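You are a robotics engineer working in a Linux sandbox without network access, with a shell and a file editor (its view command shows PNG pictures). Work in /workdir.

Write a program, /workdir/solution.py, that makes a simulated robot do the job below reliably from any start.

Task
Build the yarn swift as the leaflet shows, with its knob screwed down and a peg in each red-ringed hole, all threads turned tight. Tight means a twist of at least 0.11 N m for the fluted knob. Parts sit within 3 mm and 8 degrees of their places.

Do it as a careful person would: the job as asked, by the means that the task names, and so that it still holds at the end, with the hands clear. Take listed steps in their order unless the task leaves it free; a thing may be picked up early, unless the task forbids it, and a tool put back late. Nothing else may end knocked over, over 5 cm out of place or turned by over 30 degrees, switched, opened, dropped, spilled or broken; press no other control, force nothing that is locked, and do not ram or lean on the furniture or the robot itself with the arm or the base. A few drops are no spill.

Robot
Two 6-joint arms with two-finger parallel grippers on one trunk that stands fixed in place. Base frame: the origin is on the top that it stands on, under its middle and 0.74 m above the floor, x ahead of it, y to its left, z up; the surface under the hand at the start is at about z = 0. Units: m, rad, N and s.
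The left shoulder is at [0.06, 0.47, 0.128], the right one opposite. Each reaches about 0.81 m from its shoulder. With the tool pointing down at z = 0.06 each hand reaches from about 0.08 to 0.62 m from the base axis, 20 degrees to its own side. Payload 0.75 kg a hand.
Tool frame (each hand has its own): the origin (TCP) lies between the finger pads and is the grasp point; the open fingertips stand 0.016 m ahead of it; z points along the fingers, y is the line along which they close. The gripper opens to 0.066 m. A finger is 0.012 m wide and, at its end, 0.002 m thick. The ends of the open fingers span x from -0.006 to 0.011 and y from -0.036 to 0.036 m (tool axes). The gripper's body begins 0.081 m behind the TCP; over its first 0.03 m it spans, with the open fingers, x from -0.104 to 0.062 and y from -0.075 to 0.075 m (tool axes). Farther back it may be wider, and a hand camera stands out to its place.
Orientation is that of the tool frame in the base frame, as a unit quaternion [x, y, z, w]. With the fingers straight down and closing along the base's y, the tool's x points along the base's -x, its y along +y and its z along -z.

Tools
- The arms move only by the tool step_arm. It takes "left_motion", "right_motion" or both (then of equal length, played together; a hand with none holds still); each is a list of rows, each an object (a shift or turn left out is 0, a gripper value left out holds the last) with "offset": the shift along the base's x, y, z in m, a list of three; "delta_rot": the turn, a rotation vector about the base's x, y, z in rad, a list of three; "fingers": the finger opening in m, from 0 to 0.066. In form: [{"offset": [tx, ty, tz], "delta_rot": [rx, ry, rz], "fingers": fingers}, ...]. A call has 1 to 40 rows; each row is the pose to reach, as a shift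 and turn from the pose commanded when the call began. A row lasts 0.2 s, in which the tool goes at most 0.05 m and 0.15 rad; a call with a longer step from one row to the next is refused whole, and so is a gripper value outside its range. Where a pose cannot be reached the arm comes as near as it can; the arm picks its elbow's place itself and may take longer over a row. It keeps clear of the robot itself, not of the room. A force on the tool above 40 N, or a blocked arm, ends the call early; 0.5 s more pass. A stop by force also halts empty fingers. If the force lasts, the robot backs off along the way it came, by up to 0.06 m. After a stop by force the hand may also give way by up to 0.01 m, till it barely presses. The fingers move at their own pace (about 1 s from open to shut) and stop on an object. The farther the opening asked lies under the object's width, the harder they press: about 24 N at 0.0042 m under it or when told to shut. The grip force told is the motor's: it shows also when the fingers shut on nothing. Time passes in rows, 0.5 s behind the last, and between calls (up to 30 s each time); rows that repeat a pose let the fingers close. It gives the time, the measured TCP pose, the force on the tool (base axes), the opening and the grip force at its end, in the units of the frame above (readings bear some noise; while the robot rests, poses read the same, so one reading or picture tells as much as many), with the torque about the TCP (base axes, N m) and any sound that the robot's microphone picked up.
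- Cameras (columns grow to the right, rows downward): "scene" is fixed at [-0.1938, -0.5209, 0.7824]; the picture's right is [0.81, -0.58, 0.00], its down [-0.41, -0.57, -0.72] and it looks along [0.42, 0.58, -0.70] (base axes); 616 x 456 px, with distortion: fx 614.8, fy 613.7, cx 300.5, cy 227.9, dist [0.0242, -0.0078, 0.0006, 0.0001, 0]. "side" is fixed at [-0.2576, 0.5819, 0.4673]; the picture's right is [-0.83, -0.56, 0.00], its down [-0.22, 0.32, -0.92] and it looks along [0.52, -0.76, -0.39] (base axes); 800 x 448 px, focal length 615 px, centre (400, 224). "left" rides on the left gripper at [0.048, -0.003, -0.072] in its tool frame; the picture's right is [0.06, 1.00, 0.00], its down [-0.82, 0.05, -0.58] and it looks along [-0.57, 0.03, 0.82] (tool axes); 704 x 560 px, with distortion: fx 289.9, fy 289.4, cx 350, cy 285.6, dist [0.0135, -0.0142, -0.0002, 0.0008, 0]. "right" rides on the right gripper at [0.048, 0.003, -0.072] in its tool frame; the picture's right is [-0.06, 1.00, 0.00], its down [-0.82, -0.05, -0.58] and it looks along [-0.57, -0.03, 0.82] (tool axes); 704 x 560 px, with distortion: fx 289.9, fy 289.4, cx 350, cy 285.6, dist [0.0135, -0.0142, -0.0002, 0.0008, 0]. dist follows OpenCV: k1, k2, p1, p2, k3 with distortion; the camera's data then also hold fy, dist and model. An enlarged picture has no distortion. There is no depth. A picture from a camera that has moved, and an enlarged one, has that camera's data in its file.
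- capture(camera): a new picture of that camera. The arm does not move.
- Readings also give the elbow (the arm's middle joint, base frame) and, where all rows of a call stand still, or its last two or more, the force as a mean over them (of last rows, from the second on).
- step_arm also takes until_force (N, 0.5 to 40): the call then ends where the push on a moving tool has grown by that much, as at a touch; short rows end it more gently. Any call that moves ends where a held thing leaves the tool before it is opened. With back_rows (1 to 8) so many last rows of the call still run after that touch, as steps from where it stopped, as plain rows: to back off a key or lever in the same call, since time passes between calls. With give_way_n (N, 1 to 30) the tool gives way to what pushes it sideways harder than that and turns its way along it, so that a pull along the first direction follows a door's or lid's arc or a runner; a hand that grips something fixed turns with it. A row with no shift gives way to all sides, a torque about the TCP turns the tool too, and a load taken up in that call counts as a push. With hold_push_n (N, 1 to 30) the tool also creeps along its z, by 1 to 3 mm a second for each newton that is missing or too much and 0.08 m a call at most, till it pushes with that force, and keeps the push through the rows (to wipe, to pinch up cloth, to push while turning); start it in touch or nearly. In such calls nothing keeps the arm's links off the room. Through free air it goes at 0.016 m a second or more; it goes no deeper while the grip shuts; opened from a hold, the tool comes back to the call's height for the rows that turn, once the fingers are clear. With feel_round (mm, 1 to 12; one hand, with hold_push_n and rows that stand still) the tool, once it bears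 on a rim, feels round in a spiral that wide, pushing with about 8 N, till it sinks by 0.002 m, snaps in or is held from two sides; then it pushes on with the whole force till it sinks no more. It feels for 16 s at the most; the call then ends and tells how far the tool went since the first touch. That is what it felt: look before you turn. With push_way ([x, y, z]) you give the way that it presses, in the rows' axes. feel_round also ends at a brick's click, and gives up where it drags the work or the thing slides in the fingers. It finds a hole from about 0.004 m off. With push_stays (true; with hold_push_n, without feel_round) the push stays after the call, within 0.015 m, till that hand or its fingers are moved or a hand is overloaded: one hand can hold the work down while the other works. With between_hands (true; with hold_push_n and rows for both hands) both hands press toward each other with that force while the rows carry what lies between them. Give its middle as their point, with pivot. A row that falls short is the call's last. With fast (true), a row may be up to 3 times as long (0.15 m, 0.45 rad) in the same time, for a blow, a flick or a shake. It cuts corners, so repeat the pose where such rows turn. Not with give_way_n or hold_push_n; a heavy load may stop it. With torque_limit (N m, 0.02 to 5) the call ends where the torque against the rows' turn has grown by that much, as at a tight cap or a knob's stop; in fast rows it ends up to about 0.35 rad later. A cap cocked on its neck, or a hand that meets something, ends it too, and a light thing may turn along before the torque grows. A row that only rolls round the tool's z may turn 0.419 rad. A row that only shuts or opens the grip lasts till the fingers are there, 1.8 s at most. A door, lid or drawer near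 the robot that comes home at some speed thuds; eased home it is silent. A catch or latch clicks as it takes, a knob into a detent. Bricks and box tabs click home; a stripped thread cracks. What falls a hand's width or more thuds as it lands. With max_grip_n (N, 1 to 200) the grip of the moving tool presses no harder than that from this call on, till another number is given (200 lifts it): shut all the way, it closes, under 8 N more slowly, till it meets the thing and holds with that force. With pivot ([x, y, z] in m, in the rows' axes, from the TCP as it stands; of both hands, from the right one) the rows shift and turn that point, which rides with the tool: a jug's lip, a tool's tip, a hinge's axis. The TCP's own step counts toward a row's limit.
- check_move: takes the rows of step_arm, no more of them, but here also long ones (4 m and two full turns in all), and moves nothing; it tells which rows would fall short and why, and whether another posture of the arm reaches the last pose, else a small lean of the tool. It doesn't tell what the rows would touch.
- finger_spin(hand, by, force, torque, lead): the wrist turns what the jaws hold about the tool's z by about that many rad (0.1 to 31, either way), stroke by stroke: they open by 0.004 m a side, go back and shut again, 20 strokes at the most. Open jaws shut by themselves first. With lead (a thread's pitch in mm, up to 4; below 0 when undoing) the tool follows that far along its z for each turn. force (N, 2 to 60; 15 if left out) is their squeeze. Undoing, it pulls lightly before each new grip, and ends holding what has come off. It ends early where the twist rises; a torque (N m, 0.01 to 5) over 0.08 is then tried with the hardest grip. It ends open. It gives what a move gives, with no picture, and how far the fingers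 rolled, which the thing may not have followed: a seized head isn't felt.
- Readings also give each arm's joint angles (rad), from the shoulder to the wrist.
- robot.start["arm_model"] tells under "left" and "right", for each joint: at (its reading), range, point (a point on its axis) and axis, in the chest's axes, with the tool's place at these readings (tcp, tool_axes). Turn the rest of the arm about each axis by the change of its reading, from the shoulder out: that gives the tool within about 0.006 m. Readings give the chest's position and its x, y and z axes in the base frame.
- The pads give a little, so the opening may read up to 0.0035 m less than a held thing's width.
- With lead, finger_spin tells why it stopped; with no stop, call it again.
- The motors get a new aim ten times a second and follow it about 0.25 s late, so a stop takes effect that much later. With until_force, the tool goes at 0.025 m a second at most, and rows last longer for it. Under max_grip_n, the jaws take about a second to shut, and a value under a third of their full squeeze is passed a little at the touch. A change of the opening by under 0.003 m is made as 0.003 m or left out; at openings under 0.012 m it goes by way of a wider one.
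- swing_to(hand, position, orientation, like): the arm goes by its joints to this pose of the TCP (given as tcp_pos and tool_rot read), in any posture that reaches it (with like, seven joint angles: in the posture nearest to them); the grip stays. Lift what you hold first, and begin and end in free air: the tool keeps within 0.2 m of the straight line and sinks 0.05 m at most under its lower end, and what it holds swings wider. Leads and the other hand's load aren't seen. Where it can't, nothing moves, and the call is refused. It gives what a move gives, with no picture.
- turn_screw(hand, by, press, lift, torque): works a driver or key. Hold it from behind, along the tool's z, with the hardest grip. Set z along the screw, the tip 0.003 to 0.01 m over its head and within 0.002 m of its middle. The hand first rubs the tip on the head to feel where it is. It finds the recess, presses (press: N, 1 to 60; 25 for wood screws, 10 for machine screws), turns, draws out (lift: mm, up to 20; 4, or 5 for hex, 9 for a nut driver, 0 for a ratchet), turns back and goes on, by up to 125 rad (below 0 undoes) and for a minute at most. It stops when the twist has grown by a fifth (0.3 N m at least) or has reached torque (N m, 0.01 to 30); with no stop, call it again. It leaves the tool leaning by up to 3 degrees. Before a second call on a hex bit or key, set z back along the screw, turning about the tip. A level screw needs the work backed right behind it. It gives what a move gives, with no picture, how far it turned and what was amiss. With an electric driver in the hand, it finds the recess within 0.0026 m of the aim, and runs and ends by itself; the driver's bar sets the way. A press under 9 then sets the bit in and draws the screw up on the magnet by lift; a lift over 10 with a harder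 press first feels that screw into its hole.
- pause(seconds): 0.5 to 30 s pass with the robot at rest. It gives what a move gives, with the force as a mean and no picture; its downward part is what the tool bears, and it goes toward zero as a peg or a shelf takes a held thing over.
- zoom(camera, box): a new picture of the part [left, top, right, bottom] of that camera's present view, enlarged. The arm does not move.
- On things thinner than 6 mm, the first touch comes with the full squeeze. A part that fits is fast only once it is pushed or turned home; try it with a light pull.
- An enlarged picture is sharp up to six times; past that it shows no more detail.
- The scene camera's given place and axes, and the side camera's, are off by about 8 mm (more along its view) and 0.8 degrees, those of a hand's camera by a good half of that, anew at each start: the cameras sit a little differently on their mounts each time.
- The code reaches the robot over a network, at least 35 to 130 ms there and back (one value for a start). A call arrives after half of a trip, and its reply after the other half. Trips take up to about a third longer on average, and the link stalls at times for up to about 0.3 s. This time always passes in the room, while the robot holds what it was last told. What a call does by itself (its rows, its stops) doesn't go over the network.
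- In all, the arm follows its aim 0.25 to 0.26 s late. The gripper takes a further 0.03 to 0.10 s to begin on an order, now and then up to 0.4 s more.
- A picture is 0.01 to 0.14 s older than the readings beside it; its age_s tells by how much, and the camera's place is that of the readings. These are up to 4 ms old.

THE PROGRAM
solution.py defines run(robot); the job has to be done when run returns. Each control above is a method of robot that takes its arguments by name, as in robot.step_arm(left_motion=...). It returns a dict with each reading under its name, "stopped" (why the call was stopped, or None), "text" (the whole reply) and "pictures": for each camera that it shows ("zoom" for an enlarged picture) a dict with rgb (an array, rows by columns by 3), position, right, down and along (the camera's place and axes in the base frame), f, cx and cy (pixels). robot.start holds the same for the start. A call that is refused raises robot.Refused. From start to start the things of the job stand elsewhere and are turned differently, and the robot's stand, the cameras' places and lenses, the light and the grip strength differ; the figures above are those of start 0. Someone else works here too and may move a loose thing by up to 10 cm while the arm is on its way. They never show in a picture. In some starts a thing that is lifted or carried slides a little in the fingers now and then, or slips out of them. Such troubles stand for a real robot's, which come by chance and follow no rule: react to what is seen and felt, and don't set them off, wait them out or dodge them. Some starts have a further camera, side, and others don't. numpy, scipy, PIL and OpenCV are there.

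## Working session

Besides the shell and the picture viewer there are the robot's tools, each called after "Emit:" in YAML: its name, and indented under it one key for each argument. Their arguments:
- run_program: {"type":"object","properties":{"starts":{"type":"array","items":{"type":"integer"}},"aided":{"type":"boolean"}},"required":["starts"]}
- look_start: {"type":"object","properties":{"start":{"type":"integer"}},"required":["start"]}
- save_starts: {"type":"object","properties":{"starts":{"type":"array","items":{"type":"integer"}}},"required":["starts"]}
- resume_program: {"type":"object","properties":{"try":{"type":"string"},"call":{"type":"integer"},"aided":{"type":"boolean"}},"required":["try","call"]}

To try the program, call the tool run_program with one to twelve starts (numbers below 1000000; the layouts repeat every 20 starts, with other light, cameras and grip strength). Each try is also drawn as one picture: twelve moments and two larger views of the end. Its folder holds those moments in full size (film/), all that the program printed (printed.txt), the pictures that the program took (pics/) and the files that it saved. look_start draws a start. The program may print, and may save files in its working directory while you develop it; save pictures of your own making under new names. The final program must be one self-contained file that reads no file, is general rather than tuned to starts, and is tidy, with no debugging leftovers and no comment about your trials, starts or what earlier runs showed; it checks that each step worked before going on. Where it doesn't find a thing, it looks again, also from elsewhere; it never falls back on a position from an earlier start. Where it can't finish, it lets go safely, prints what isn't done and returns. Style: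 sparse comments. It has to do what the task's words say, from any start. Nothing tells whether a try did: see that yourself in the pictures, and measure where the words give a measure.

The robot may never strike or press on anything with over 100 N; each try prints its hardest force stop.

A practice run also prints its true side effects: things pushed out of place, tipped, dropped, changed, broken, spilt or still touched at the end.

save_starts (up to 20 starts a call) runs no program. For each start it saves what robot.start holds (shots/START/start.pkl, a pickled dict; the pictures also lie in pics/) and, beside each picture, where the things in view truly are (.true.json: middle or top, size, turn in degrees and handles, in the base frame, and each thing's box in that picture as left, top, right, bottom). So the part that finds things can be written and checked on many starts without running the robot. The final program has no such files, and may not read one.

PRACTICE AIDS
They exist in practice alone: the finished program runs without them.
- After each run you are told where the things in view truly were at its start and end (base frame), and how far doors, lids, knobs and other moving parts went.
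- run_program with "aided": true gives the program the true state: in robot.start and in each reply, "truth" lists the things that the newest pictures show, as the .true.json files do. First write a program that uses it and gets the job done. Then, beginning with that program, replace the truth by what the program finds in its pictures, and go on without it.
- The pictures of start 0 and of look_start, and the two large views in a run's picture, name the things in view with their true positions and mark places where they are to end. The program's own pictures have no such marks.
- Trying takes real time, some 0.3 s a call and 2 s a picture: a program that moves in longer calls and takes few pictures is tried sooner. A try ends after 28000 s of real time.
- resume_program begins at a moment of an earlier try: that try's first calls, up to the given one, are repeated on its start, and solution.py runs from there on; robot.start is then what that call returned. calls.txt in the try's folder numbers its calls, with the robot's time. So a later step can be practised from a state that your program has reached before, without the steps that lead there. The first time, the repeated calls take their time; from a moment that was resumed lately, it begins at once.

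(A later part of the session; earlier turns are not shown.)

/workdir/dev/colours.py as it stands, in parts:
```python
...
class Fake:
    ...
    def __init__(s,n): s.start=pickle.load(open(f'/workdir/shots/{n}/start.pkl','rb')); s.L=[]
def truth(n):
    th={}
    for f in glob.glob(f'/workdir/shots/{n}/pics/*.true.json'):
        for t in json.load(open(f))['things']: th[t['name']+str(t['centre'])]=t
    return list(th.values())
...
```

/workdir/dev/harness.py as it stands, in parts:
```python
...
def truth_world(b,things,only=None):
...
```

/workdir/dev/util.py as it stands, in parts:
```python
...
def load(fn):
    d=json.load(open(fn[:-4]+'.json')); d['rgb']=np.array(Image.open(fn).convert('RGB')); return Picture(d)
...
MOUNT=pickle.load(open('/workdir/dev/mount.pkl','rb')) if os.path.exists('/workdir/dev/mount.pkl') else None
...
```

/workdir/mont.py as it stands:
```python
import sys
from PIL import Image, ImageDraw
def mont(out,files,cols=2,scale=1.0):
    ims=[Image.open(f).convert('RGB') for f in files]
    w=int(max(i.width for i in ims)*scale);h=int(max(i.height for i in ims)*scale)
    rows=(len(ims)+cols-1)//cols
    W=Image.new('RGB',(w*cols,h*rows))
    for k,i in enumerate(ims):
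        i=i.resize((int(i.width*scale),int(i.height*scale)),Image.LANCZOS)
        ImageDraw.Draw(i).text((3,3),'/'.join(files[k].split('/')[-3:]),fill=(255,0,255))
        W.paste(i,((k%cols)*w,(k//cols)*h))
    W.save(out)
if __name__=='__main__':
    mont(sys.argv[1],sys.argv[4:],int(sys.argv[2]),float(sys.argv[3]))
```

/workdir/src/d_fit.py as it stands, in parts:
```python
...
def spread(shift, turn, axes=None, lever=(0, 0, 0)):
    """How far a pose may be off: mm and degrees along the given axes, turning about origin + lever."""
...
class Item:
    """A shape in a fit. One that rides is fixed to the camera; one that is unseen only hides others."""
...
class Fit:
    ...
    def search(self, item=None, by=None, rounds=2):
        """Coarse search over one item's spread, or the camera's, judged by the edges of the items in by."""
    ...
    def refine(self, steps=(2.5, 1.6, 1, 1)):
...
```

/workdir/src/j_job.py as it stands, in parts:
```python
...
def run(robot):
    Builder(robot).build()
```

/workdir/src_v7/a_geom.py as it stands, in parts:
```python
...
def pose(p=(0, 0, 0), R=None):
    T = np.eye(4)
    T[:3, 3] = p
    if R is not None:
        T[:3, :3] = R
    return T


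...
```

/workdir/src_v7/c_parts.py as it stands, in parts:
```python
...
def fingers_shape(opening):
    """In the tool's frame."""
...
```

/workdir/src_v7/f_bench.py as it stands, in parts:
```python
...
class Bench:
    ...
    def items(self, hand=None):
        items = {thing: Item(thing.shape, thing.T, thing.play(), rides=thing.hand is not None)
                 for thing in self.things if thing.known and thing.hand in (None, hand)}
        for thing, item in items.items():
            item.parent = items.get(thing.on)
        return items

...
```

Emit:
run_program:
  starts: [202,213,214,215,217,218,219,220,221,222,223,224]

```text
start 202: the program ran to its end; ended at 799 s after 392 calls; force stops 0; side effects: none; picture: runs/045_start202/film.png
truly, at the start (base frame, m): swift base middle [0.35, 0.0, 0.044], turned -90.0 degrees; thick bearing washer middle [0.345, 0.183, 0.013], turned -17.0 degrees; brown swift arm middle [0.235, 0.0, 0.017], turned -90.0 degrees; pale swift arm middle [0.475, 0.0, 0.017], turned -90.0 degrees; skein peg middle [0.395, -0.23, 0.063], turned -90.0 degrees; skein peg middle [0.395, 0.23, 0.063], turned -90.0 degrees; skein peg middle [0.305, -0.23, 0.063], turned -90.0 degrees; skein peg middle [0.305, 0.23, 0.063], turned -90.0 degrees; fluted knob middle [0.39, -0.108, 0.02], turned -112.0 degrees; green felt board middle [0.36, 0.0, 0.013], turned -90.0 degrees; swift leaflet middle [0.63, 0.0, 0.133], turned -90.0 degrees
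truly, at the end (base frame, m): swift base middle [0.35, 0.0, 0.044], turned -90.0 degrees; thick bearing washer middle [0.35, 0.0, 0.047], turned -113.0 degrees; brown swift arm middle [0.35, 0.0, 0.059], turned -99.0 degrees; pale swift arm middle [0.351, 0.0, 0.059], turned 171.0 degrees; skein peg middle [0.331, -0.124, 0.105], turned -61.0 degrees; skein peg middle [0.228, 0.02, 0.107], turned -122.0 degrees; skein peg middle [0.475, -0.02, 0.103], turned -88.0 degrees; skein peg middle [0.37, 0.124, 0.105], turned -90.0 degrees; fluted knob middle [0.35, 0.0, 0.079], turned -127.0 degrees
washer l c6 t20 @14: 35 31 20 8 3 1 r-0 r-0
brown r c4 t10 @50: 25 21 17 r17 r0 r1
pale r c2 t20 @84: 19 16 12 8 r-0 r-0
knob r c7 t0 @114: grip [2.3 0.2] 1 9 k8.9 k7.7 k6.9 k5.6 k4.8 k3.8 k3.1 k1.8 ~12 ~16 ~16 ~16 ~16 ~12 ~16 ~38
peg r c1 t30 @245: 13 12 12 7 1 r-0 r-0
peg l c0 t0 @288: 13 13 14 11 3 2 r0 r0
peg r c0 t0 @335: 10 6 -0 r-1 r-0
peg l c0 t0 @360: 11 7 2 0 r-0 r0 inspect 
left: 0 calls 393

start 213: the program ran to its end; ended at 759 s after 365 calls; force stops 0; side effects: none; picture: runs/045_start213/film.png
truly, at the start (base frame, m): swift base middle [0.346, -0.023, 0.044], turned 7.0 degrees; thick bearing washer middle [0.412, 0.146, 0.013], turned -151.0 degrees; brown swift arm middle [0.235, 0.0, 0.017], turned -90.0 degrees; pale swift arm middle [0.475, 0.0, 0.017], turned -90.0 degrees; skein peg middle [0.395, -0.23, 0.063], turned -90.0 degrees; skein peg middle [0.395, 0.23, 0.063], turned -90.0 degrees; skein peg middle [0.305, -0.23, 0.063], turned -90.0 degrees; skein peg middle [0.305, 0.23, 0.063], turned -90.0 degrees; fluted knob middle [0.359, -0.145, 0.02], turned 158.0 degrees; green felt board middle [0.36, 0.0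, 0.013], turned -90.0 degrees; swift leaflet middle [0.63, -0.02, 0.133], turned -90.0 degrees
truly, at the end (base frame, m): swift base middle [0.346, -0.023, 0.044], turned 7.0 degrees; thick bearing washer middle [0.347, -0.023, 0.047], turned -171.0 degrees; brown swift arm middle [0.346, -0.023, 0.059], turned -46.0 degrees; pale swift arm middle [0.346, -0.023, 0.059], turned -136.0 degrees; skein peg middle [0.256, -0.111, 0.103], turned -74.0 degrees; skein peg middle [0.259, 0.066, 0.105], turned -119.0 degrees; skein peg middle [0.433, -0.113, 0.105], turned -88.0 degrees; skein peg middle [0.435, 0.064, 0.107], turned -85.0 degrees; fluted knob middle [0.346, -0.023, 0.079], turned 73.0 degrees
washer l c5 t10 @14: 33 21 8 5 0 r0 r0
brown r c8 t10 @47: 25 21 17 r0 r0
pale r c2 t20 @72: 18 16 11 8 r-1 r-0 TURN30
knob r c4 t0 @117: grip [ 0.7 -0.2] 1 9 k8.5 k7.9 k6.8 k5.8 k4.4 k3.4 k2.8 ~9 ~18 ~13 ~17 ~15 ~13 ~18 ~22
peg l c1 t20 @230: 12 10 5 0 r0 r0
peg r c0 t10 @265: 11 6 1 r-0 r-0
peg r c0 t0 @290: 10 6 1 r0 r0
peg l c0 t0 @317: 13 13 11 6 1 r-0 r0 inspect 
left: 0 calls 366

start 214: the program ran to its end; ended at 747 s after 362 calls; force stops 0; side effects: none; picture: runs/045_start214/film.png
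truly, at the start (base frame, m): swift base middle [0.35, 0.05, 0.044], turned -90.0 degrees; thick bearing washer middle [0.392, 0.22, 0.013], turned 70.0 degrees; brown swift arm middle [0.223, 0.308, 0.017], turned -83.0 degrees; pale swift arm middle [0.476, 0.004, 0.017], turned -90.0 degrees; skein peg middle [0.395, -0.18, 0.063], turned -90.0 degrees; skein peg middle [0.395, 0.28, 0.063], turned -90.0 degrees; skein peg middle [0.305, -0.18, 0.063], turned -90.0 degrees; skein peg middle [0.305, 0.28, 0.063], turned -90.0 degrees; fluted knob middle [0.39, -0.071, 0.02], turned 40.0 degrees; green felt board middle [0.36, 0.05, 0.013], turned -90.0 degrees; swift leaflet middle [0.63, 0.05, 0.133], turned -90.0 degrees
truly, at the end (base frame, m): swift base middle [0.349, 0.05, 0.044], turned -90.0 degrees; thick bearing washer middle [0.349, 0.05, 0.047], turned -116.0 degrees; brown swift arm middle [0.349, 0.05, 0.059], turned -118.0 degrees; pale swift arm middle [0.349, 0.05, 0.059], turned -29.0 degrees; skein peg middle [0.29, -0.06, 0.105], turned -75.0 degrees; skein peg middle [0.24, 0.111, 0.105], turned -119.0 degrees; skein peg middle [0.459, -0.009, 0.105], turned -86.0 degrees; skein peg middle [0.409, 0.16, 0.105], turned -104.0 degrees; fluted knob middle [0.349, 0.05, 0.079], turned 144.0 degrees
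washer l c5 t10 @15: 33 21 9 4 1 r0 r0
brown l c4 t0 @48: 25 21 16 r-0 r-0
pale l c3 t20 @72: 18 15 10 8 r-0 r-0
knob r c1 t0 @102: 15 4 -0
knob l c3 t0 @122: grip [0. 0.] 0 9 k8.1 k7.8 k6.0 k4.9 k4.0 k3.3 k2.1 ~10 ~14 ~17 ~12 ~19 ~16 ~16 ~21
peg r c1 t30 @221: 13 9 5 0 r0 r-0
peg l c0 t0 @250: 13 13 13 14 11 5 1 r-0 r0
peg l c0 t0 @304: 11 6 2 1 r1 r0
peg r c0 t0 @330: 10 6 1 r-0 r-0 inspect 
left: 0 calls 363

start 215: the program ran to its end; ended at 736 s after 379 calls; force stops 0; side effects: none; picture: runs/045_start215/film.png
truly, at the start (base frame, m): swift base middle [0.352, 0.122, 0.044], turned -99.0 degrees; thick bearing washer middle [0.453, 0.252, 0.013], turned -26.0 degrees; brown swift arm middle [0.197, 0.166, 0.017], turned 78.0 degrees; pale swift arm middle [0.472, 0.044, 0.017], turned 90.0 degrees; skein peg middle [0.39, -0.128, 0.063], turned -88.0 degrees; skein peg middle [0.375, 0.332, 0.063], turned -88.0 degrees; skein peg middle [0.3, -0.131, 0.063], turned -88.0 degrees; skein peg middle [0.286, 0.329, 0.063], turned -88.0 degrees; fluted knob middle [0.397, -0.054, 0.02], turned -9.0 degrees; green felt board middle [0.348, 0.101, 0.013], turned -88.0 degrees; swift leaflet middle [0.63, 0.05, 0.133], turned -90.0 degrees
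truly, at the end (base frame, m): swift base middle [0.351, 0.122, 0.044], turned -99.0 degrees; thick bearing washer middle [0.351, 0.122, 0.047], turned -46.0 degrees; brown swift arm middle [0.352, 0.122, 0.059], turned 88.0 degrees; pale swift arm middle [0.352, 0.123, 0.059], turned 179.0 degrees; skein peg middle [0.349, -0.003, 0.105], turned -69.0 degrees; skein peg middle [0.356, 0.248, 0.105], turned -103.0 degrees; skein peg middle [0.228, 0.125, 0.107], turned -75.0 degrees; skein peg middle [0.477, 0.12, 0.103], turned -106.0 degrees; fluted knob middle [0.351, 0.122, 0.079], turned 67.0 degrees
{pal F0.40 [475, 29, 11]} {pal F0.34 [473, 32, 11]}
washer l c4 t0 @16: 33 20 9 4 1 r-0 r-0
brown l c2 t0 @46: 25 19 17 r-0 r-0
pale l c1 t10 @72: ![stopped in row 4 (left hand): the held thing left the tool; the commanded pose is now the measured one L29] {pal l0.51 [468, 56, 9]}
pale l c2 t10 @88: 18 16 10 8 r-0 r-0
knob r c3 t10 @115: <slid [2, 0, 4] [0, -1, 0] L45> 15 2 0
knob l c3 t0 @135: ![the pale bar is not where it was L53] {bro l0.90 [346, 130, 51]} grip [ 0.4 -0.1] 1 9 k8.1 k7.4 k6.2 k5.5 k4.0 k3.1 k1.8 ~16 ~12 ~13 ~17 ~17 ~18 ~22
peg r c2 t30 @233: 11 10 8 r-3 r0
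peg r c1 t20 @264: 12 9 4 2 0 r-6 r0
peg l c0 t10 @296: 14 12 12 11 5 3 0 r-0 r0
peg l c0 t0 @352: 11 6 1 r-0 r0 inspect 
left: 0 calls 380

start 217: the program ran to its end; ended at 745 s after 360 calls; force stops 0; side effects: none; picture: runs/045_start217/film.png
truly, at the start (base frame, m): swift base middle [0.296, 0.056, 0.044], turned -90.0 degrees; thick bearing washer middle [0.317, 0.162, 0.013], turned 22.0 degrees; brown swift arm middle [0.137, 0.139, 0.017], turned -74.0 degrees; pale swift arm middle [0.421, 0.057, 0.017], turned -90.0 degrees; skein peg middle [0.343, -0.174, 0.063], turned -90.0 degrees; skein peg middle [0.34, 0.286, 0.063], turned -90.0 degrees; skein peg middle [0.253, -0.174, 0.063], turned -90.0 degrees; skein peg middle [0.25, 0.286, 0.063], turned -90.0 degrees; fluted knob middle [0.297, -0.094, 0.02], turned -90.0 degrees; green felt board middle [0.306, 0.056, 0.013], turned -90.0 degrees; swift leaflet middle [0.582, 0.061, 0.133], turned -90.0 degrees
truly, at the end (base frame, m): swift base middle [0.295, 0.058, 0.044], turned -91.0 degrees; thick bearing washer middle [0.295, 0.058, 0.047], turned 36.0 degrees; brown swift arm middle [0.295, 0.058, 0.059], turned -121.0 degrees; pale swift arm middle [0.295, 0.058, 0.059], turned -31.0 degrees; skein peg middle [0.403, -0.006, 0.105], turned -74.0 degrees; skein peg middle [0.188, 0.122, 0.105], turned -133.0 degrees; skein peg middle [0.231, -0.049, 0.105], turned -75.0 degrees; skein peg middle [0.359, 0.166, 0.105], turned -90.0 degrees; fluted knob middle [0.295, 0.058, 0.079], turned -88.0 degrees
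washer l c4 t0 @19: 34 31 19 7 1 r-0 r-0
brown l c7 t0 @47: 26 23 17 r0 r-0
pale l c1 t10 @72: 18 13 8 r-1 r-0 TURN-15
knob r c2 t10 @114: <slid [3, 0, -2] [0, -4, 0] L44> 18 5 0
knob l c3 t0 @133: grip [2.  0.2] 1 8 k8.2 k7.4 k6.4 k5.4 k4.2 k3.3 k2.2 ~13 ~14 ~14 ~14 ~20 ~13 ~28
peg r c1 t20 @234: 11 6 2 1 r0 r0
peg l c0 t0 @269: 13 13 13 5 1 r0 r0
peg r c0 t0 @301: 12 12 10 2 -0 r-0 r0
peg l c0 t0 @331: 11 5 1 r-0 r0 inspect 
left: 0 calls 361

start 218: the program ran to its end; ended at 856 s after 416 calls; force stops 0; side effects: none; picture: runs/045_start218/film.png
truly, at the start (base frame, m): swift base middle [0.292, 0.053, 0.044], turned -92.0 degrees; thick bearing washer middle [0.298, 0.243, 0.013], turned 38.0 degrees; brown swift arm middle [0.17, 0.032, 0.017], turned 84.0 degrees; pale swift arm middle [0.423, 0.106, 0.017], turned -99.0 degrees; skein peg middle [0.33, -0.178, 0.063], turned -92.0 degrees; skein peg middle [0.343, 0.281, 0.063], turned -92.0 degrees; skein peg middle [0.24, -0.176, 0.063], turned -92.0 degrees; skein peg middle [0.253, 0.284, 0.063], turned -92.0 degrees; fluted knob middle [0.405, -0.161, 0.02], turned 99.0 degrees; green felt board middle [0.302, 0.052, 0.013], turned -92.0 degrees; swift leaflet middle [0.58, 0.05, 0.133], turned -90.0 degrees
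truly, at the end (base frame, m): swift base middle [0.291, 0.053, 0.044], turned -92.0 degrees; thick bearing washer middle [0.291, 0.053, 0.047], turned 55.0 degrees; brown swift arm middle [0.291, 0.053, 0.059], turned 92.0 degrees; pale swift arm middle [0.292, 0.053, 0.059], turned 3.0 degrees; skein peg middle [0.296, -0.072, 0.105], turned -75.0 degrees; skein peg middle [0.417, 0.06, 0.103], turned -102.0 degrees; skein peg middle [0.168, 0.047, 0.107], turned -75.0 degrees; skein peg middle [0.287, 0.178, 0.105], turned -90.0 degrees; fluted knob middle [0.291, 0.053, 0.079], turned -6.0 degrees
washer l c5 t10 @14: 33 25 11 7 1 r-0 r-0
brown l c2 t0 @46: 25 20 17 r-0 r-0
pale l c2 t10 @70: ![stopped in row 6 (left hand): the held thing left the tool; the commanded pose is now the measured one L28] {pal l0.47 [428, 106, 8]} {pal F0.73 [426, 106, 9]}
pale l c2 t10 @87: 17 13 8 r-1 r-0
knob r c1 t10 @112: ![the knob is not where it was L43] {kno r0.57 [389, -98, 9]}
knob r c1 t0 @120: 15 4 -0
knob l c4 t0 @140: grip [-1.4  0.2] 3 8 k8.6 k7.5 k6.7 k5.7 k4.7 k3.6 k2.6 k1.4 ~12 ~8 ~12 ~14 ~14 ~14 ~16 ~16 ~14 ~18 ~16 ~28
peg l c1 t20 @260: 12 13 13 13 12 10 5 1 r-0 r-0
peg r c0 t10 @316: 10 6 1 r0 r-0
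peg l c0 t0 @341: 12 11 4 1 r0 r0
peg r c0 t0 @373: 10 6 2 0 r1 r0 inspect 
left: 0 calls 417

start 219: the program ran to its end; ended at 682 s after 325 calls; force stops 0; side effects: none; picture: runs/045_start219/film.png
truly, at the start (base frame, m): swift base middle [0.3, 0.0, 0.044], turned -90.0 degrees; thick bearing washer middle [0.422, 0.224, 0.013], turned 161.0 degrees; brown swift arm middle [0.15, -0.1, 0.017], turned -79.0 degrees; pale swift arm middle [0.425, 0.0, 0.017], turned -90.0 degrees; skein peg middle [0.345, -0.23, 0.063], turned -90.0 degrees; skein peg middle [0.345, 0.23, 0.063], turned -90.0 degrees; skein peg middle [0.255, -0.23, 0.063], turned -90.0 degrees; skein peg middle [0.255, 0.23, 0.063], turned -90.0 degrees; fluted knob middle [0.448, -0.223, 0.02], turned -91.0 degrees; green felt board middle [0.31, 0.0, 0.013], turned -90.0 degrees; swift leaflet middle [0.582, -0.047, 0.133], turned -90.0 degrees
truly, at the end (base frame, m): swift base middle [0.299, 0.0, 0.044], turned -90.0 degrees; thick bearing washer middle [0.299, 0.0, 0.047], turned 97.0 degrees; brown swift arm middle [0.299, 0.0, 0.059], turned -105.0 degrees; pale swift arm middle [0.299, 0.0, 0.059], turned -15.0 degrees; skein peg middle [0.266, -0.121, 0.105], turned -75.0 degrees; skein peg middle [0.179, 0.033, 0.105], turned -119.0 degrees; skein peg middle [0.42, -0.033, 0.105], turned -95.0 degrees; skein peg middle [0.331, 0.12, 0.105], turned -91.0 degrees; fluted knob middle [0.299, 0.0, 0.079], turned -96.0 degrees
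washer l c4 t0 @16: 33 25 25 r-0 r-0
brown r c2 t0 @44: 26 24 17 r-0 r0
pale l c2 t10 @72: 17 12 8 r-1 r-1
knob r c3 t0 @100: grip [-0.5  0.1] 1 9 k9.6 k7.7 k6.4 k5.6 k4.7 k3.6 k3.1 ~19 ~19 ~19 ~23
peg r c1 t20 @197: 12 8 5 1 r0 r0
peg l c0 t0 @225: 12 8 4 0 r1 r0
peg l c0 t0 @256: 13 14 10 5 1 r-4 r-0
peg r c0 t0 @294: 12 9 5 0 r-0 r-0 inspect 
left: 0 calls 326

start 220: the program ran to its end; ended at 708 s after 353 calls; force stops 0; side effects: none; picture: runs/045_start220/film.png
truly, at the start (base frame, m): swift base middle [0.25, 0.0, 0.044], turned -90.0 degrees; thick bearing washer middle [0.247, 0.104, 0.013], turned 97.0 degrees; brown swift arm middle [0.135, 0.0, 0.017], turned -90.0 degrees; pale swift arm middle [0.36, -0.042, 0.017], turned 93.0 degrees; skein peg middle [0.295, -0.23, 0.063], turned -90.0 degrees; skein peg middle [0.295, 0.23, 0.063], turned -90.0 degrees; skein peg middle [0.205, -0.23, 0.063], turned -90.0 degrees; skein peg middle [0.205, 0.23, 0.063], turned -90.0 degrees; fluted knob middle [0.285, -0.157, 0.02], turned 104.0 degrees; green felt board middle [0.26, 0.0, 0.013], turned -90.0 degrees; swift leaflet middle [0.53, 0.0, 0.133], turned -90.0 degrees
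truly, at the end (base frame, m): swift base middle [0.25, 0.0, 0.044], turned -90.0 degrees; thick bearing washer middle [0.25, 0.0, 0.047], turned 112.0 degrees; brown swift arm middle [0.25, 0.0, 0.059], turned -104.0 degrees; pale swift arm middle [0.251, -0.001, 0.059], turned -14.0 degrees; skein peg middle [0.22, -0.122, 0.105], turned -60.0 degrees; skein peg middle [0.13, 0.029, 0.107], turned -120.0 degrees; skein peg middle [0.373, -0.031, 0.103], turned -88.0 degrees; skein peg middle [0.28, 0.121, 0.105], turned -90.0 degrees; fluted knob middle [0.25, 0.0, 0.079], turned 82.0 degrees; door lever middle [0.672, 0.711, 0.281], turned to -0.0 degrees (shut 0.0, open 40.0)
truly, parts that move: door lever turns from 0 (shut) to 40 (open) degrees: -0 at the start, -0 to -0 on the way, -0 at the end
washer l c4 t0 @21: 32 21 9 3 1 r-0 r-0
brown r c4 t0 @50: 27 23 19 17 r-0 r0
pale r c2 t10 @81: 18 16 11 8 r-1 r-0
knob r c4 t0 @112: grip [ 2.1 -0. ] 1 9 k9.0 k7.9 k7.2 k5.9 k5.0 k3.9 k3.0 k2.0 ~11 ~11 ~9 ~12 ~12 ~15 ~18 ~18 ~16 ~18 ~20 ~18 ~38
peg r c0 t10 @228: 11 7 2 1 r0 r0
peg l c0 t0 @261: 13 10 5 1 r1 r0
peg r c0 t0 @291: 11 6 2 0 r-0 r-0
peg l c0 t0 @321: 11 7 2 1 r0 r0 inspect 
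left: 0 calls 354

start 221: the program ran to its end; ended at 780 s after 389 calls; force stops 0; side effects: none; picture: runs/045_start221/film.png
truly, at the start (base frame, m): swift base middle [0.35, 0.05, 0.044], turned -90.0 degrees; thick bearing washer middle [0.367, 0.236, 0.013], turned 152.0 degrees; brown swift arm middle [0.206, 0.037, 0.017], turned -102.0 degrees; pale swift arm middle [0.475, 0.05, 0.017], turned -90.0 degrees; skein peg middle [0.395, -0.18, 0.063], turned -90.0 degrees; skein peg middle [0.395, 0.28, 0.063], turned -90.0 degrees; skein peg middle [0.305, -0.18, 0.063], turned -90.0 degrees; skein peg middle [0.305, 0.28, 0.063], turned -90.0 degrees; fluted knob middle [0.411, -0.11, 0.02], turned 135.0 degrees; green felt board middle [0.36, 0.05, 0.013], turned -90.0 degrees; swift leaflet middle [0.63, 0.05, 0.133], turned -90.0 degrees
truly, at the end (base frame, m): swift base middle [0.349, 0.051, 0.044], turned -90.0 degrees; thick bearing washer middle [0.349, 0.051, 0.047], turned -9.0 degrees; brown swift arm middle [0.349, 0.05, 0.059], turned -91.0 degrees; pale swift arm middle [0.349, 0.05, 0.059], turned -1.0 degrees; skein peg middle [0.346, -0.075, 0.105], turned -76.0 degrees; skein peg middle [0.353, 0.175, 0.105], turned -104.0 degrees; skein peg middle [0.225, 0.052, 0.107], turned -61.0 degrees; skein peg middle [0.475, 0.049, 0.103], turned -89.0 degrees; fluted knob middle [0.349, 0.051, 0.079], turned 146.0 degrees
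{pal F0.51 [473, 46, 14]} {kno F0.37 [455, 165, 26]}
washer l c6 t10 @19: 32 21 9 4 2 r-0 r-0
brown l c3 t0 @58: 24 18 16 r0 r0
pale l c2 t10 @89: 19 19 19 17 12 8 r-1 r-0
knob r c2 t10 @130: 16 3 0
knob l c5 t0 @152: grip [-0.7  0.3] 2 9 k8.2 k7.4 k6.3 k5.3 k4.2 ~5 ~5 ~6 ~7 ~4 ~5 ~3 k3.2 k2.2 ~21 ~20 ~22
peg l c1 t30 @256: 11 6 3 -0 r-0 r0
peg r c1 t20 @289: 11 5 1 r-1 r0
peg r c0 t0 @327: 11 6 1 r-1 r-0
peg l c0 t0 @357: 11 7 3 0 r0 r0 inspect 
left: 0 calls 390

start 222: the program ran to its end; ended at 668 s after 313 calls; force stops 0; side effects: none; picture: runs/045_start222/film.png
truly, at the start (base frame, m): swift base middle [0.35, 0.0, 0.044], turned -90.0 degrees; thick bearing washer middle [0.345, 0.183, 0.013], turned -17.0 degrees; brown swift arm middle [0.235, 0.0, 0.017], turned -90.0 degrees; pale swift arm middle [0.475, 0.0, 0.017], turned -90.0 degrees; skein peg middle [0.395, -0.23, 0.063], turned -90.0 degrees; skein peg middle [0.395, 0.23, 0.063], turned -90.0 degrees; skein peg middle [0.305, -0.23, 0.063], turned -90.0 degrees; skein peg middle [0.305, 0.23, 0.063], turned -90.0 degrees; fluted knob middle [0.39, -0.108, 0.02], turned -112.0 degrees; green felt board middle [0.36, 0.0, 0.013], turned -90.0 degrees; swift leaflet middle [0.63, 0.0, 0.133], turned -90.0 degrees
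truly, at the end (base frame, m): swift base middle [0.35, 0.0, 0.044], turned -90.0 degrees; thick bearing washer middle [0.349, -0.001, 0.047], turned -113.0 degrees; brown swift arm middle [0.35, 0.0, 0.059], turned -104.0 degrees; pale swift arm middle [0.35, -0.001, 0.059], turned -14.0 degrees; skein peg middle [0.319, -0.122, 0.105], turned -60.0 degrees; skein peg middle [0.23, 0.03, 0.107], turned -120.0 degrees; skein peg middle [0.472, -0.032, 0.103], turned -87.0 degrees; skein peg middle [0.382, 0.121, 0.105], turned -90.0 degrees; fluted knob middle [0.35, 0.0, 0.079], turned 19.0 degrees
washer l c6 t20 @19: 35 33 21 8 3 1 r-0 r-0
brown r c4 t10 @50: 26 20 17 r-0 r-0
pale l c2 t20 @79: 17 13 7 r-1 r-0
knob r c6 t0 @108: grip [-1.2 -0.3] 1 9 k8.1 k7.5 k6.3 k5.7 k4.4 k3.4 k2.3 ~14 ~14 ~14 ~18 ~14 ~15 ~28
peg r c1 t30 @199: 11 7 1 r0 r0
peg l c0 t0 @224: 13 9 5 1 r0 r0
peg r c0 t0 @251: 12 10 5 -0 r-1 r0
peg l c0 t0 @280: 11 7 2 0 r-0 r0 inspect 
left: 0 calls 314

start 223: the program ran to its end; ended at 948 s after 470 calls; force stops 0; side effects: none; picture: runs/045_start223/film.png
truly, at the start (base frame, m): swift base middle [0.342, 0.068, 0.044], turned -90.0 degrees; thick bearing washer middle [0.372, 0.255, 0.013], turned -96.0 degrees; brown swift arm middle [0.184, -0.056, 0.017], turned -79.0 degrees; pale swift arm middle [0.467, 0.069, 0.017], turned -90.0 degrees; skein peg middle [0.387, -0.162, 0.063], turned -90.0 degrees; skein peg middle [0.386, 0.298, 0.063], turned -90.0 degrees; skein peg middle [0.297, -0.162, 0.063], turned -90.0 degrees; skein peg middle [0.296, 0.298, 0.063], turned -90.0 degrees; fluted knob middle [0.379, -0.112, 0.02], turned 172.0 degrees; green felt board middle [0.352, 0.068, 0.013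], turned -90.0 degrees; swift leaflet middle [0.63, 0.05, 0.133], turned -90.0 degrees
truly, at the end (base frame, m): swift base middle [0.341, 0.069, 0.044], turned -90.0 degrees; thick bearing washer middle [0.342, 0.069, 0.047], turned 62.0 degrees; brown swift arm middle [0.341, 0.069, 0.059], turned -112.0 degrees; pale swift arm middle [0.341, 0.07, 0.059], turned -22.0 degrees; skein peg middle [0.294, -0.046, 0.105], turned -76.0 degrees; skein peg middle [0.224, 0.117, 0.103], turned -116.0 degrees; skein peg middle [0.456, 0.022, 0.107], turned -99.0 degrees; skein peg middle [0.389, 0.185, 0.105], turned -90.0 degrees; fluted knob middle [0.341, 0.069, 0.079], turned -38.0 degrees
washer l c6 t10 @17: 34 32 25 10 4 2 r-0 r-0
brown l c4 t0 @54: 25 20 17 r-0 r-0
pale l c1 t10 @85: 18 15 10 9 r-0 r0
knob r c3 t10 @115: 14 10 4 0
knob l c3 t0 @137: grip [2.4 0.4] 1 9 <slid [-4, 0, 0] [1, -1, 0] L55> k8.2 k8.2 k5.8 k5.7 k3.7 k2.7 k1.8 ~20 ~34
peg r c3 t40 @235: 10 9 4 1 r0 r0
peg l c0 t0 @267: 15 15 15 14 15 15 15 15 11 5 2 2 r1 r1
peg l c0 t0 @403: 11 7 2 0 r-0 r0
peg r c0 t0 @436: 10 6 1 r0 r-0 inspect 
left: 0 calls 471

start 224: the program ran to its end; ended at 639 s after 220 calls; force stops 0; side effects: none; picture: runs/045_start224/film.png
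truly, at the start (base frame, m): swift base middle [0.325, 0.074, 0.044], turned -88.0 degrees; thick bearing washer middle [0.255, 0.188, 0.013], turned 165.0 degrees; brown swift arm middle [0.236, -0.251, 0.008], turned 175.0 degrees; pale swift arm middle [0.242, -0.056, 0.017], turned -3.0 degrees; skein peg middle [0.292, -0.171, 0.063], turned -90.0 degrees; skein peg middle [0.291, 0.289, 0.063], turned -90.0 degrees; skein peg middle [0.202, -0.172, 0.063], turned -90.0 degrees; skein peg middle [0.201, 0.288, 0.063], turned -90.0 degrees; fluted knob middle [0.244, -0.132, 0.02], turned 98.0 degrees; swift leaflet middle [0.53, 0.05, 0.133], turned -90.0 degrees; green felt board middle [0.257, 0.059, 0.013], turned -90.0 degrees
truly, at the end (base frame, m): swift base middle [0.291, 0.077, 0.044], turned -86.0 degrees; thick bearing washer middle [0.291, 0.077, 0.047], turned 106.0 degrees; brown swift arm middle [0.236, -0.251, 0.008], turned 175.0 degrees; pale swift arm middle [0.242, -0.056, 0.017], turned -3.0 degrees; skein peg middle [0.292, -0.171, 0.063], turned -90.0 degrees; skein peg middle [0.291, 0.289, 0.063], turned -90.0 degrees; skein peg middle [0.202, -0.172, 0.063], turned -90.0 degrees; skein peg middle [0.201, 0.288, 0.063], turned -90.0 degrees; fluted knob middle [0.244, -0.132, 0.02], turned 98.0 degrees
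{bro F0.54 [230, -241, 0]} {kno F0.50 [246, -251, 13]} {kno r0.56 [236, -123, 9]} {bro r0.53 [-7, -226, -1]} draw [-40.   0.   0.]
washer l c4 t0 @35: ![the washer is not where it was L11] {was l0.80 [212, 158, 9]}
washer l c4 t0 @41: 34 32 21 9 3 1 r0 r0
brown r c8 t20 @72: ![the brown bar is not where it was L27] {bro F0.33 [293, 82, 51]} {bro F0.51 [243, -246, 0]} {bro r0.51 [-7, -227, 0]}
brown r c8 t20 @90: ![the brown bar is not where it was L32] {bro F0.33 [293, 82, 51]} {bro F0.50 [243, -246, 0]} {bro r0.43 [293, 81, 51]} {bro r0.45 [-7, -227, -1]} {bro r0.50 [-7, -227, -1]} {bro r0.45 [242, -247, -1]} {bro l0.30 [292, 84, 51]} {bro l0.31 [292, 84, 51]} {bro r0.38 [293, 82, 51]} {bro r0.56 [-7, -227, -1]}
brown r c8 t20 @161: ![the brown bar is not where it was L57] {bro F0.30 [293, 82, 51]} {bro F0.51 [241, -247, 1]} {bro r0.47 [242, -246, 0]} {bro r0.54 [-7, -227, -1]}
brown r c8 t20 @188: ![the brown bar is not where it was L66] {bro F0.33 [293, 82, 51]} {bro F0.50 [243, -245, -1]} {bro r0.52 [-7, -226, -1]}
brown r c8 t20 @215: ![the brown bar is not where it was L75] ![Not done: brown bar on the washer L75] ![Not done: pale bar across the brown one L75] ![Not done: knob on the thread L75] ![Not done: knob turned tight L75] ![Not done: a peg in a red-ringed hole L75] ![Not done: a peg in a red-ringed hole L75] ![Not done: a peg in a red-ringed hole L75] ![Not done: a peg in a red-ringed hole L75]
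left: 8 calls 221
```

```bash
cd /workdir/runs/045_start224; ls pics | head -20 | tr '\n' ' '; sed -n '1,8p;26,34p' looks.txt; python /workdir/mont.py /tmp/m.png 3 0.8 $(ls pics/*zoom.png | head -2) look003.jpg look005.jpg look006.jpg look027.jpg
```

```text
000_left.json 000_left.png 000_right.json 000_right.png 000_scene.json 000_scene.png 000_side.json 000_side.png 001_scene.json 001_scene.png 002_zoom.json 002_zoom.png 003_zoom.json 003_zoom.png 009_left.json 009_left.png 011_left.json 011_left.png 017_right.json 017_right.png look1 @7 l d=14.3mm 6.3deg boa:0.87/91 bas:0.90/203 pal:0.88/17 was:0.95/38 peg:0.81/27 peg:0.72/58
look2 @9 l d=1.9mm 0.1deg boa:0.84/163 bas:0.78/260 pal:0.94/182 was:0.96/39 peg:0.69/48
look3 @13 r d=10.3mm 3.2deg boa:0.79/106 bas:0.81/81 bro:0.93/137 pal:0.95/179 was:1.00/26 kno:0.26/52 peg:0.79/34 peg:0.79/55
look4 @15 r d=5.6mm 0.9deg boa:0.98/196 bas:0.81/219 pal:0.93/101 kno:0.73/53 peg:0.73/26 peg:0.82/40 peg:0.68/57
look5 @17 r d=3.3mm 0.3deg boa:0.95/84 bas:0.81/74 pal:1.00/82 kno:0.73/52 peg:0.94/54 peg:0.78/28
look6 @19 r d=0.9mm 0.1deg boa:0.91/113 bas:0.84/74 pal:0.98/164 kno:0.86/21 peg:0.77/58 peg:0.83/54
look7 @23 l d=1.0mm 0.3deg boa:1.00/49 *bas:0.85/351 pal:0.96/145
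look8 @25 l d=0.1mm 0.2deg boa:1.00/50 *bas:0.81/375 pal:0.84/145
look26 @77 r d=0.0mm 0.0deg *bro:0.09/306
look27 @77 r d=0.0mm 0.0deg *bro:0.18/273
look28 @81 r d=0.0mm 0.0deg 
look29 @88 r d=0.8mm 0.1deg boa:0.92/85 bas:0.81/56 bro:0.84/169 pal:0.99/101 kno:0.73/52 peg:0.88/54 peg:0.84/39
look30 @90 r d=0.5mm 0.1deg boa:0.86/114 bas:0.79/19 pal:0.97/152 kno:0.86/21 peg:0.86/58 peg:0.90/54
look31 @92 r d=0.0mm 0.0deg *bro:0.08/300
look32 @92 r d=0.0mm 0.0deg *bro:0.21/274
look33 @96 r d=0.0mm 0.0deg 
look34 @103 r d=0.7mm 0.2deg boa:0.85/87 bas:0.77/93 pal:0.94/136 was:0.81/16 kno:0.82/33 peg:0.80/55 peg:0.86/51
```

View /tmp/m.png

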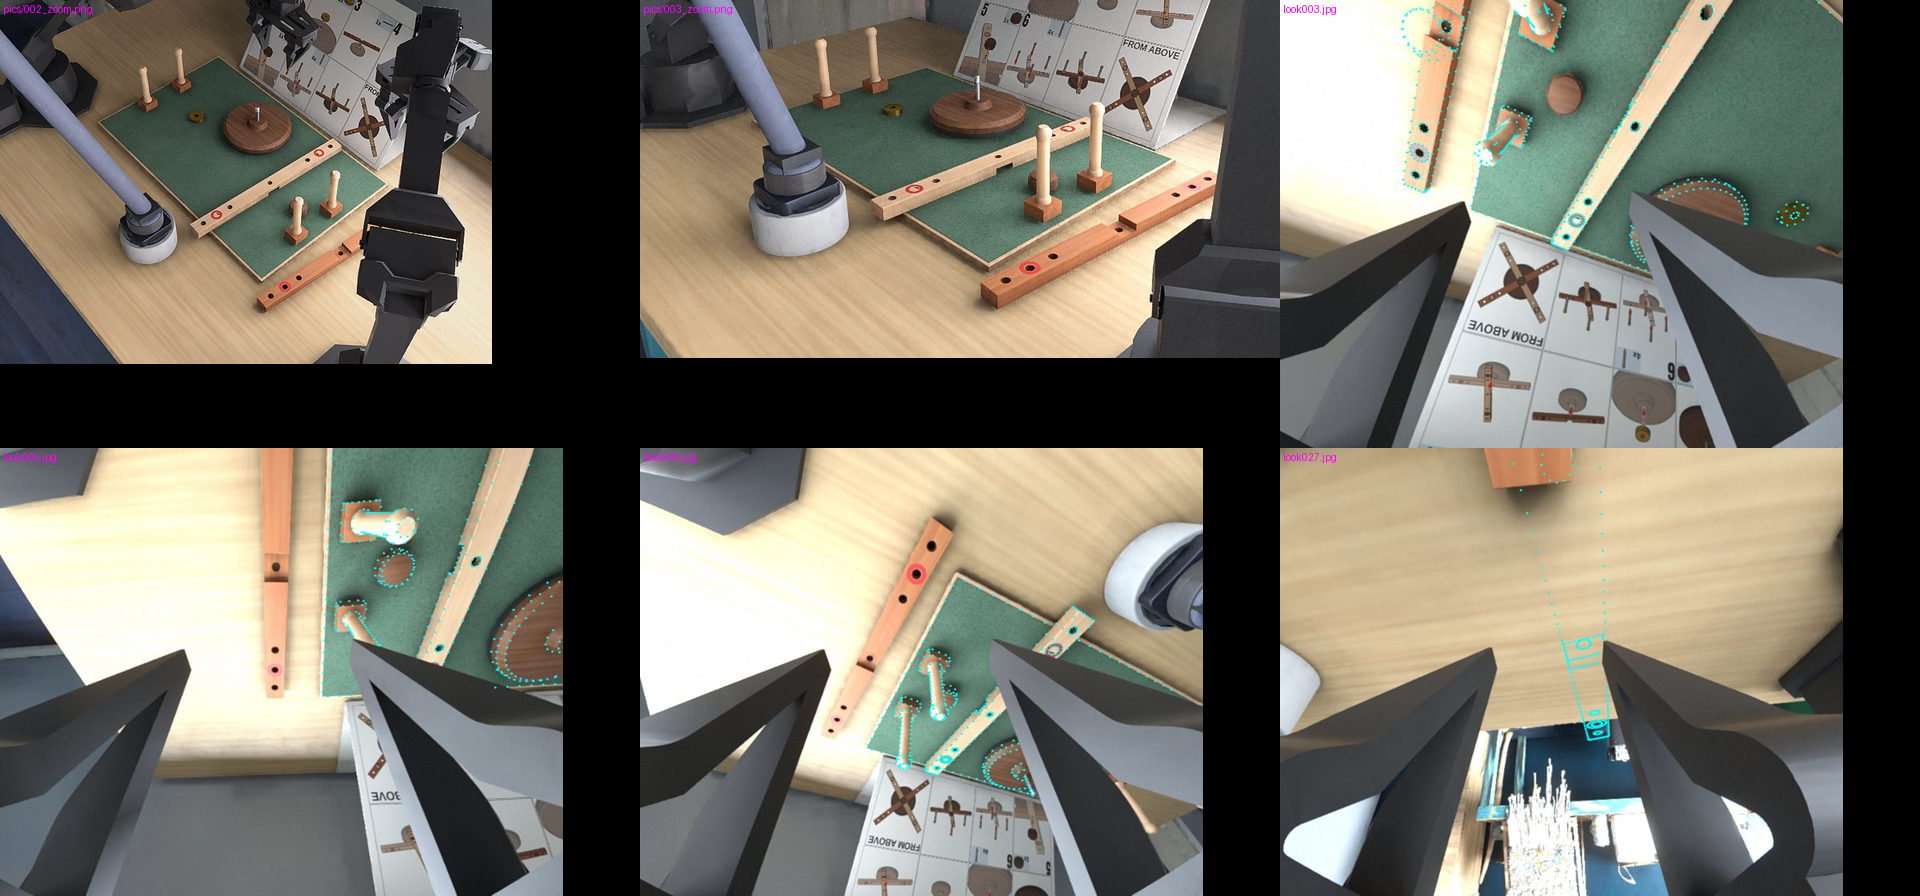

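```bash
cd /workdir; ls shots | sort -n | tr '\n' ' '; ls shots/4 shots/4/pics 2>/dev/null; cat shots/4/pics/*scene.true.json | head -c 700; echo; ls runs | sed 's/_.*//' | uniq -c | tr '\n' ' '; du -sh runs; df -h . | tail -1; cat dev/colours.py | head -40
```

```text
0 1 2 3 4 5 6 7 8 9 10 11 12 13 14 15 16 17 18 19 40 41 42 43 44 45 46 47 48 49 50 51 52 53 54 55 56 57 58 59 130 shots/4:
pics
start.pkl

shots/4/pics:
000_left.json
000_left.png
000_left.true.json
000_right.json
000_right.png
000_right.true.json
000_scene.json
000_scene.png
000_scene.true.json
000_side.json
000_side.png
000_side.true.json
{"time_s": 0.0, "things": [{"name": "swift base", "centre": [0.325, 0.074, 0.044], "size": [0.14, 0.14, 0.07], "yaw": -88.0, "tilt": 0, "foot_top_z": [0.009, 0.079], "box": [237, 162, 314, 225]}, {"name": "thick bearing washer", "centre": [0.254, 0.188, 0.013], "size": [0.03, 0.03, 0.008], "yaw": 165.0, "tilt": 0, "foot_top_z": [0.009, 0.017], "box": [195, 183, 212, 198]}, {"name": "brown swift arm", "centre": [0.236, -0.251, 0.008], "size": [0.35, 0.026, 0.016], "yaw": 175.0, "tilt": 0, "foot_top_z": [0.0, 0.016], "box": [323, 251, 476, 415]}, {"name": "pale swift arm", "centre": [0.242, -0.056, 0.017], "size": [0.35, 0.026, 0.016], "yaw": -3.0, "tilt": 0, "foot_top_z": [0.009, 0.025], "box
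      1 002       1 003       1 004       1 005       1 006       1 007       4 008       3 009       1 010       1 011       1 012       1 013       1 014       1 015       1 016       2 017       2 018       3 019       1 020       1 021       1 022       1 023       1 024       6 025       6 027       6 028       6 029      12 030       8 031       6 032       8 033       1 034      12 035       1 036       1 038      12 039      12 040      12 041      12 042       1 043       1 044      12 045 9.6G	runs
/dev/vda        252G   12G   70G  14% /
from harness import *
class Fake:
    Refused=KeyError
    def __init__(s,n): s.start=pickle.load(open(f'/workdir/shots/{n}/start.pkl','rb')); s.L=[]
def truth(n):
    th={}
    for f in glob.glob(f'/workdir/shots/{n}/pics/*.true.json'):
        for t in json.load(open(f))['things']: th[t['name']+str(t['centre'])]=t
    return list(th.values())
if __name__=='__main__':
  rows={}
  for n in list(range(20))+list(range(40,60)):
    r=Fake(n); b=Bench(r); truth_world(b,truth(n))
    for cam in ('scene','side','left','right'):
        if cam not in r.start['pictures']: continue
        pic=Picture(r.start['pictures'][cam]); items=b.items()
        ex=[]
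        if cam in('left','right'):
            h=b.hands[cam=='right']; items=b.look(h,picture=pic); fit=b.fit; truth_world(b,truth(n))
        else: fit=Fit([pic],list(items.values()),spread(10,0.9)).search().refine()
        for t,i in items.items():
            if i.support<0.55 or i.shown<12: continue
            P={BOARD:[(x,y,9) for x in(-140,0,140) for y in(-200,-120,120,200)],BASE:[(45,0,24),(0,45,24),(-45,0,24),(0,-45,24)],WASHER:[(10,0,8),(0,10,8),(-10,0,8),(0,-10,8)],KNOB:[(5,0,21),(0,5,21),(-5,0,21)],PEG:[(0,0,z) for z in(40,60,80)]}.get(t.shape,[(x,0,16) for x in(-70,-50,-30,30,50,70)])
            W=apply(i.T,np.array(P)*MM); uv=pic.project(W); ok=pic.inside(uv)
            if t.shape is not PEG:
                for o in fit.items: ok&=~o.shape.hides(apply(inv(o.T),W+EZ*0.001),apply(inv(o.T),pic.pose[:3,3]))
            if ok.sum()>2: rows.setdefault(t.name,[]).append((n,cam,np.median(pic.sample(uv[ok][None])[0],0)))
  for k,v in rows.items():
    c=np.array([x[2] for x in v]); np.set_printoptions(precision=2)
    print(k,len(c),'R',np.percentile(c[:,0],[0,5,50,95,100]),'G/R',np.percentile(c[:,1]/c[:,0],[0,2,10,50,90,98,100]),'B/R',np.percentile(c[:,2]/c[:,0],[0,2,10,50,90,98,100]))
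  pickle.dump(rows,open('/tmp/rows.pkl','wb'))
  import matplotlib; matplotlib.use('Agg'); import matplotlib.pyplot as plt
  plt.figure(figsize=(11,8))
  for k,v in rows.items():
    c=np.array([x[2] for x in v]); plt.plot(c[:,1]/c[:,0],c[:,2]/c[:,0],'.',label=k)
  plt.legend(); plt.grid(); plt.savefig('/tmp/m.png')
```

```bash
cd /workdir/dev; cat > barset.py <<'EOF'
"""Fits the first pictures of logged runs with the true world; stores the fitted poses."""
from harness import *
from colours import truth
import multiprocessing, re
def one(run):
    n=int(run.split('start')[-1]); out=[]
    fs=[f for f in sorted(glob.glob(run+'/pics/*.png'),key=lambda f:int(os.path.basename(f).split('_')[0])) if not os.path.basename(f).startswith('000')]
    zo=[f for f in fs[:4] if 'zoom' in f][:2]; ha=[f for f in fs if 'left' in f or 'right' in f][:4]
    class B: pass
    b=Bench.__new__(Bench)
    class R: start={}
    import f_bench
    H=f_bench.Hand; f_bench.Hand=lambda *a:None
    b.__init__(None); f_bench.Hand=H
    for f in zo+ha:
        truth_world(b,truth(n%20)); pic=load(f); items=b.items(); ex=[]
        if f in ha:
            h='left' if 'left' in f else 'right'
            ex=[Item(fingers_shape(OPEN),pic.pose@inv(MOUNT[h]),rides=True,unseen=True)]
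        fit=Fit([pic],list(items.values())+ex,spread(10,0.9) if f in zo else spread(10,3)).search().refine()
        if fit.support>0.65:
            out.append((n,f,fit.camera,[(t.name,i.T,i.support,i.shown) for t,i in items.items()],[e.T for e in ex]))
    return out
if __name__=='__main__':
    runs={}
    for r in sorted(glob.glob('/workdir/runs/0*')):
        k=int(os.path.basename(r)[:3])
        if k>=27 and k not in (34,36,38,43,44) and os.path.exists(r+'/pics/000_side.png')|os.path.exists(r+'/pics/000_scene.png') and len(os.listdir(r+'/pics'))>40: runs[int(r.split('start')[-1])]=r
    print(len(runs))
    with multiprocessing.Pool(2) as p: D=sum(p.map(one,list(runs.values())),[])
    pickle.dump(D,open('barset.pkl','wb')); print(len(D))
EOF
time OMP_NUM_THREADS=1 OPENBLAS_NUM_THREADS=1 python barset.py
```

```text
117
661
real	1m38.322s
user	3m7.116s
sys	0m3.347s
```

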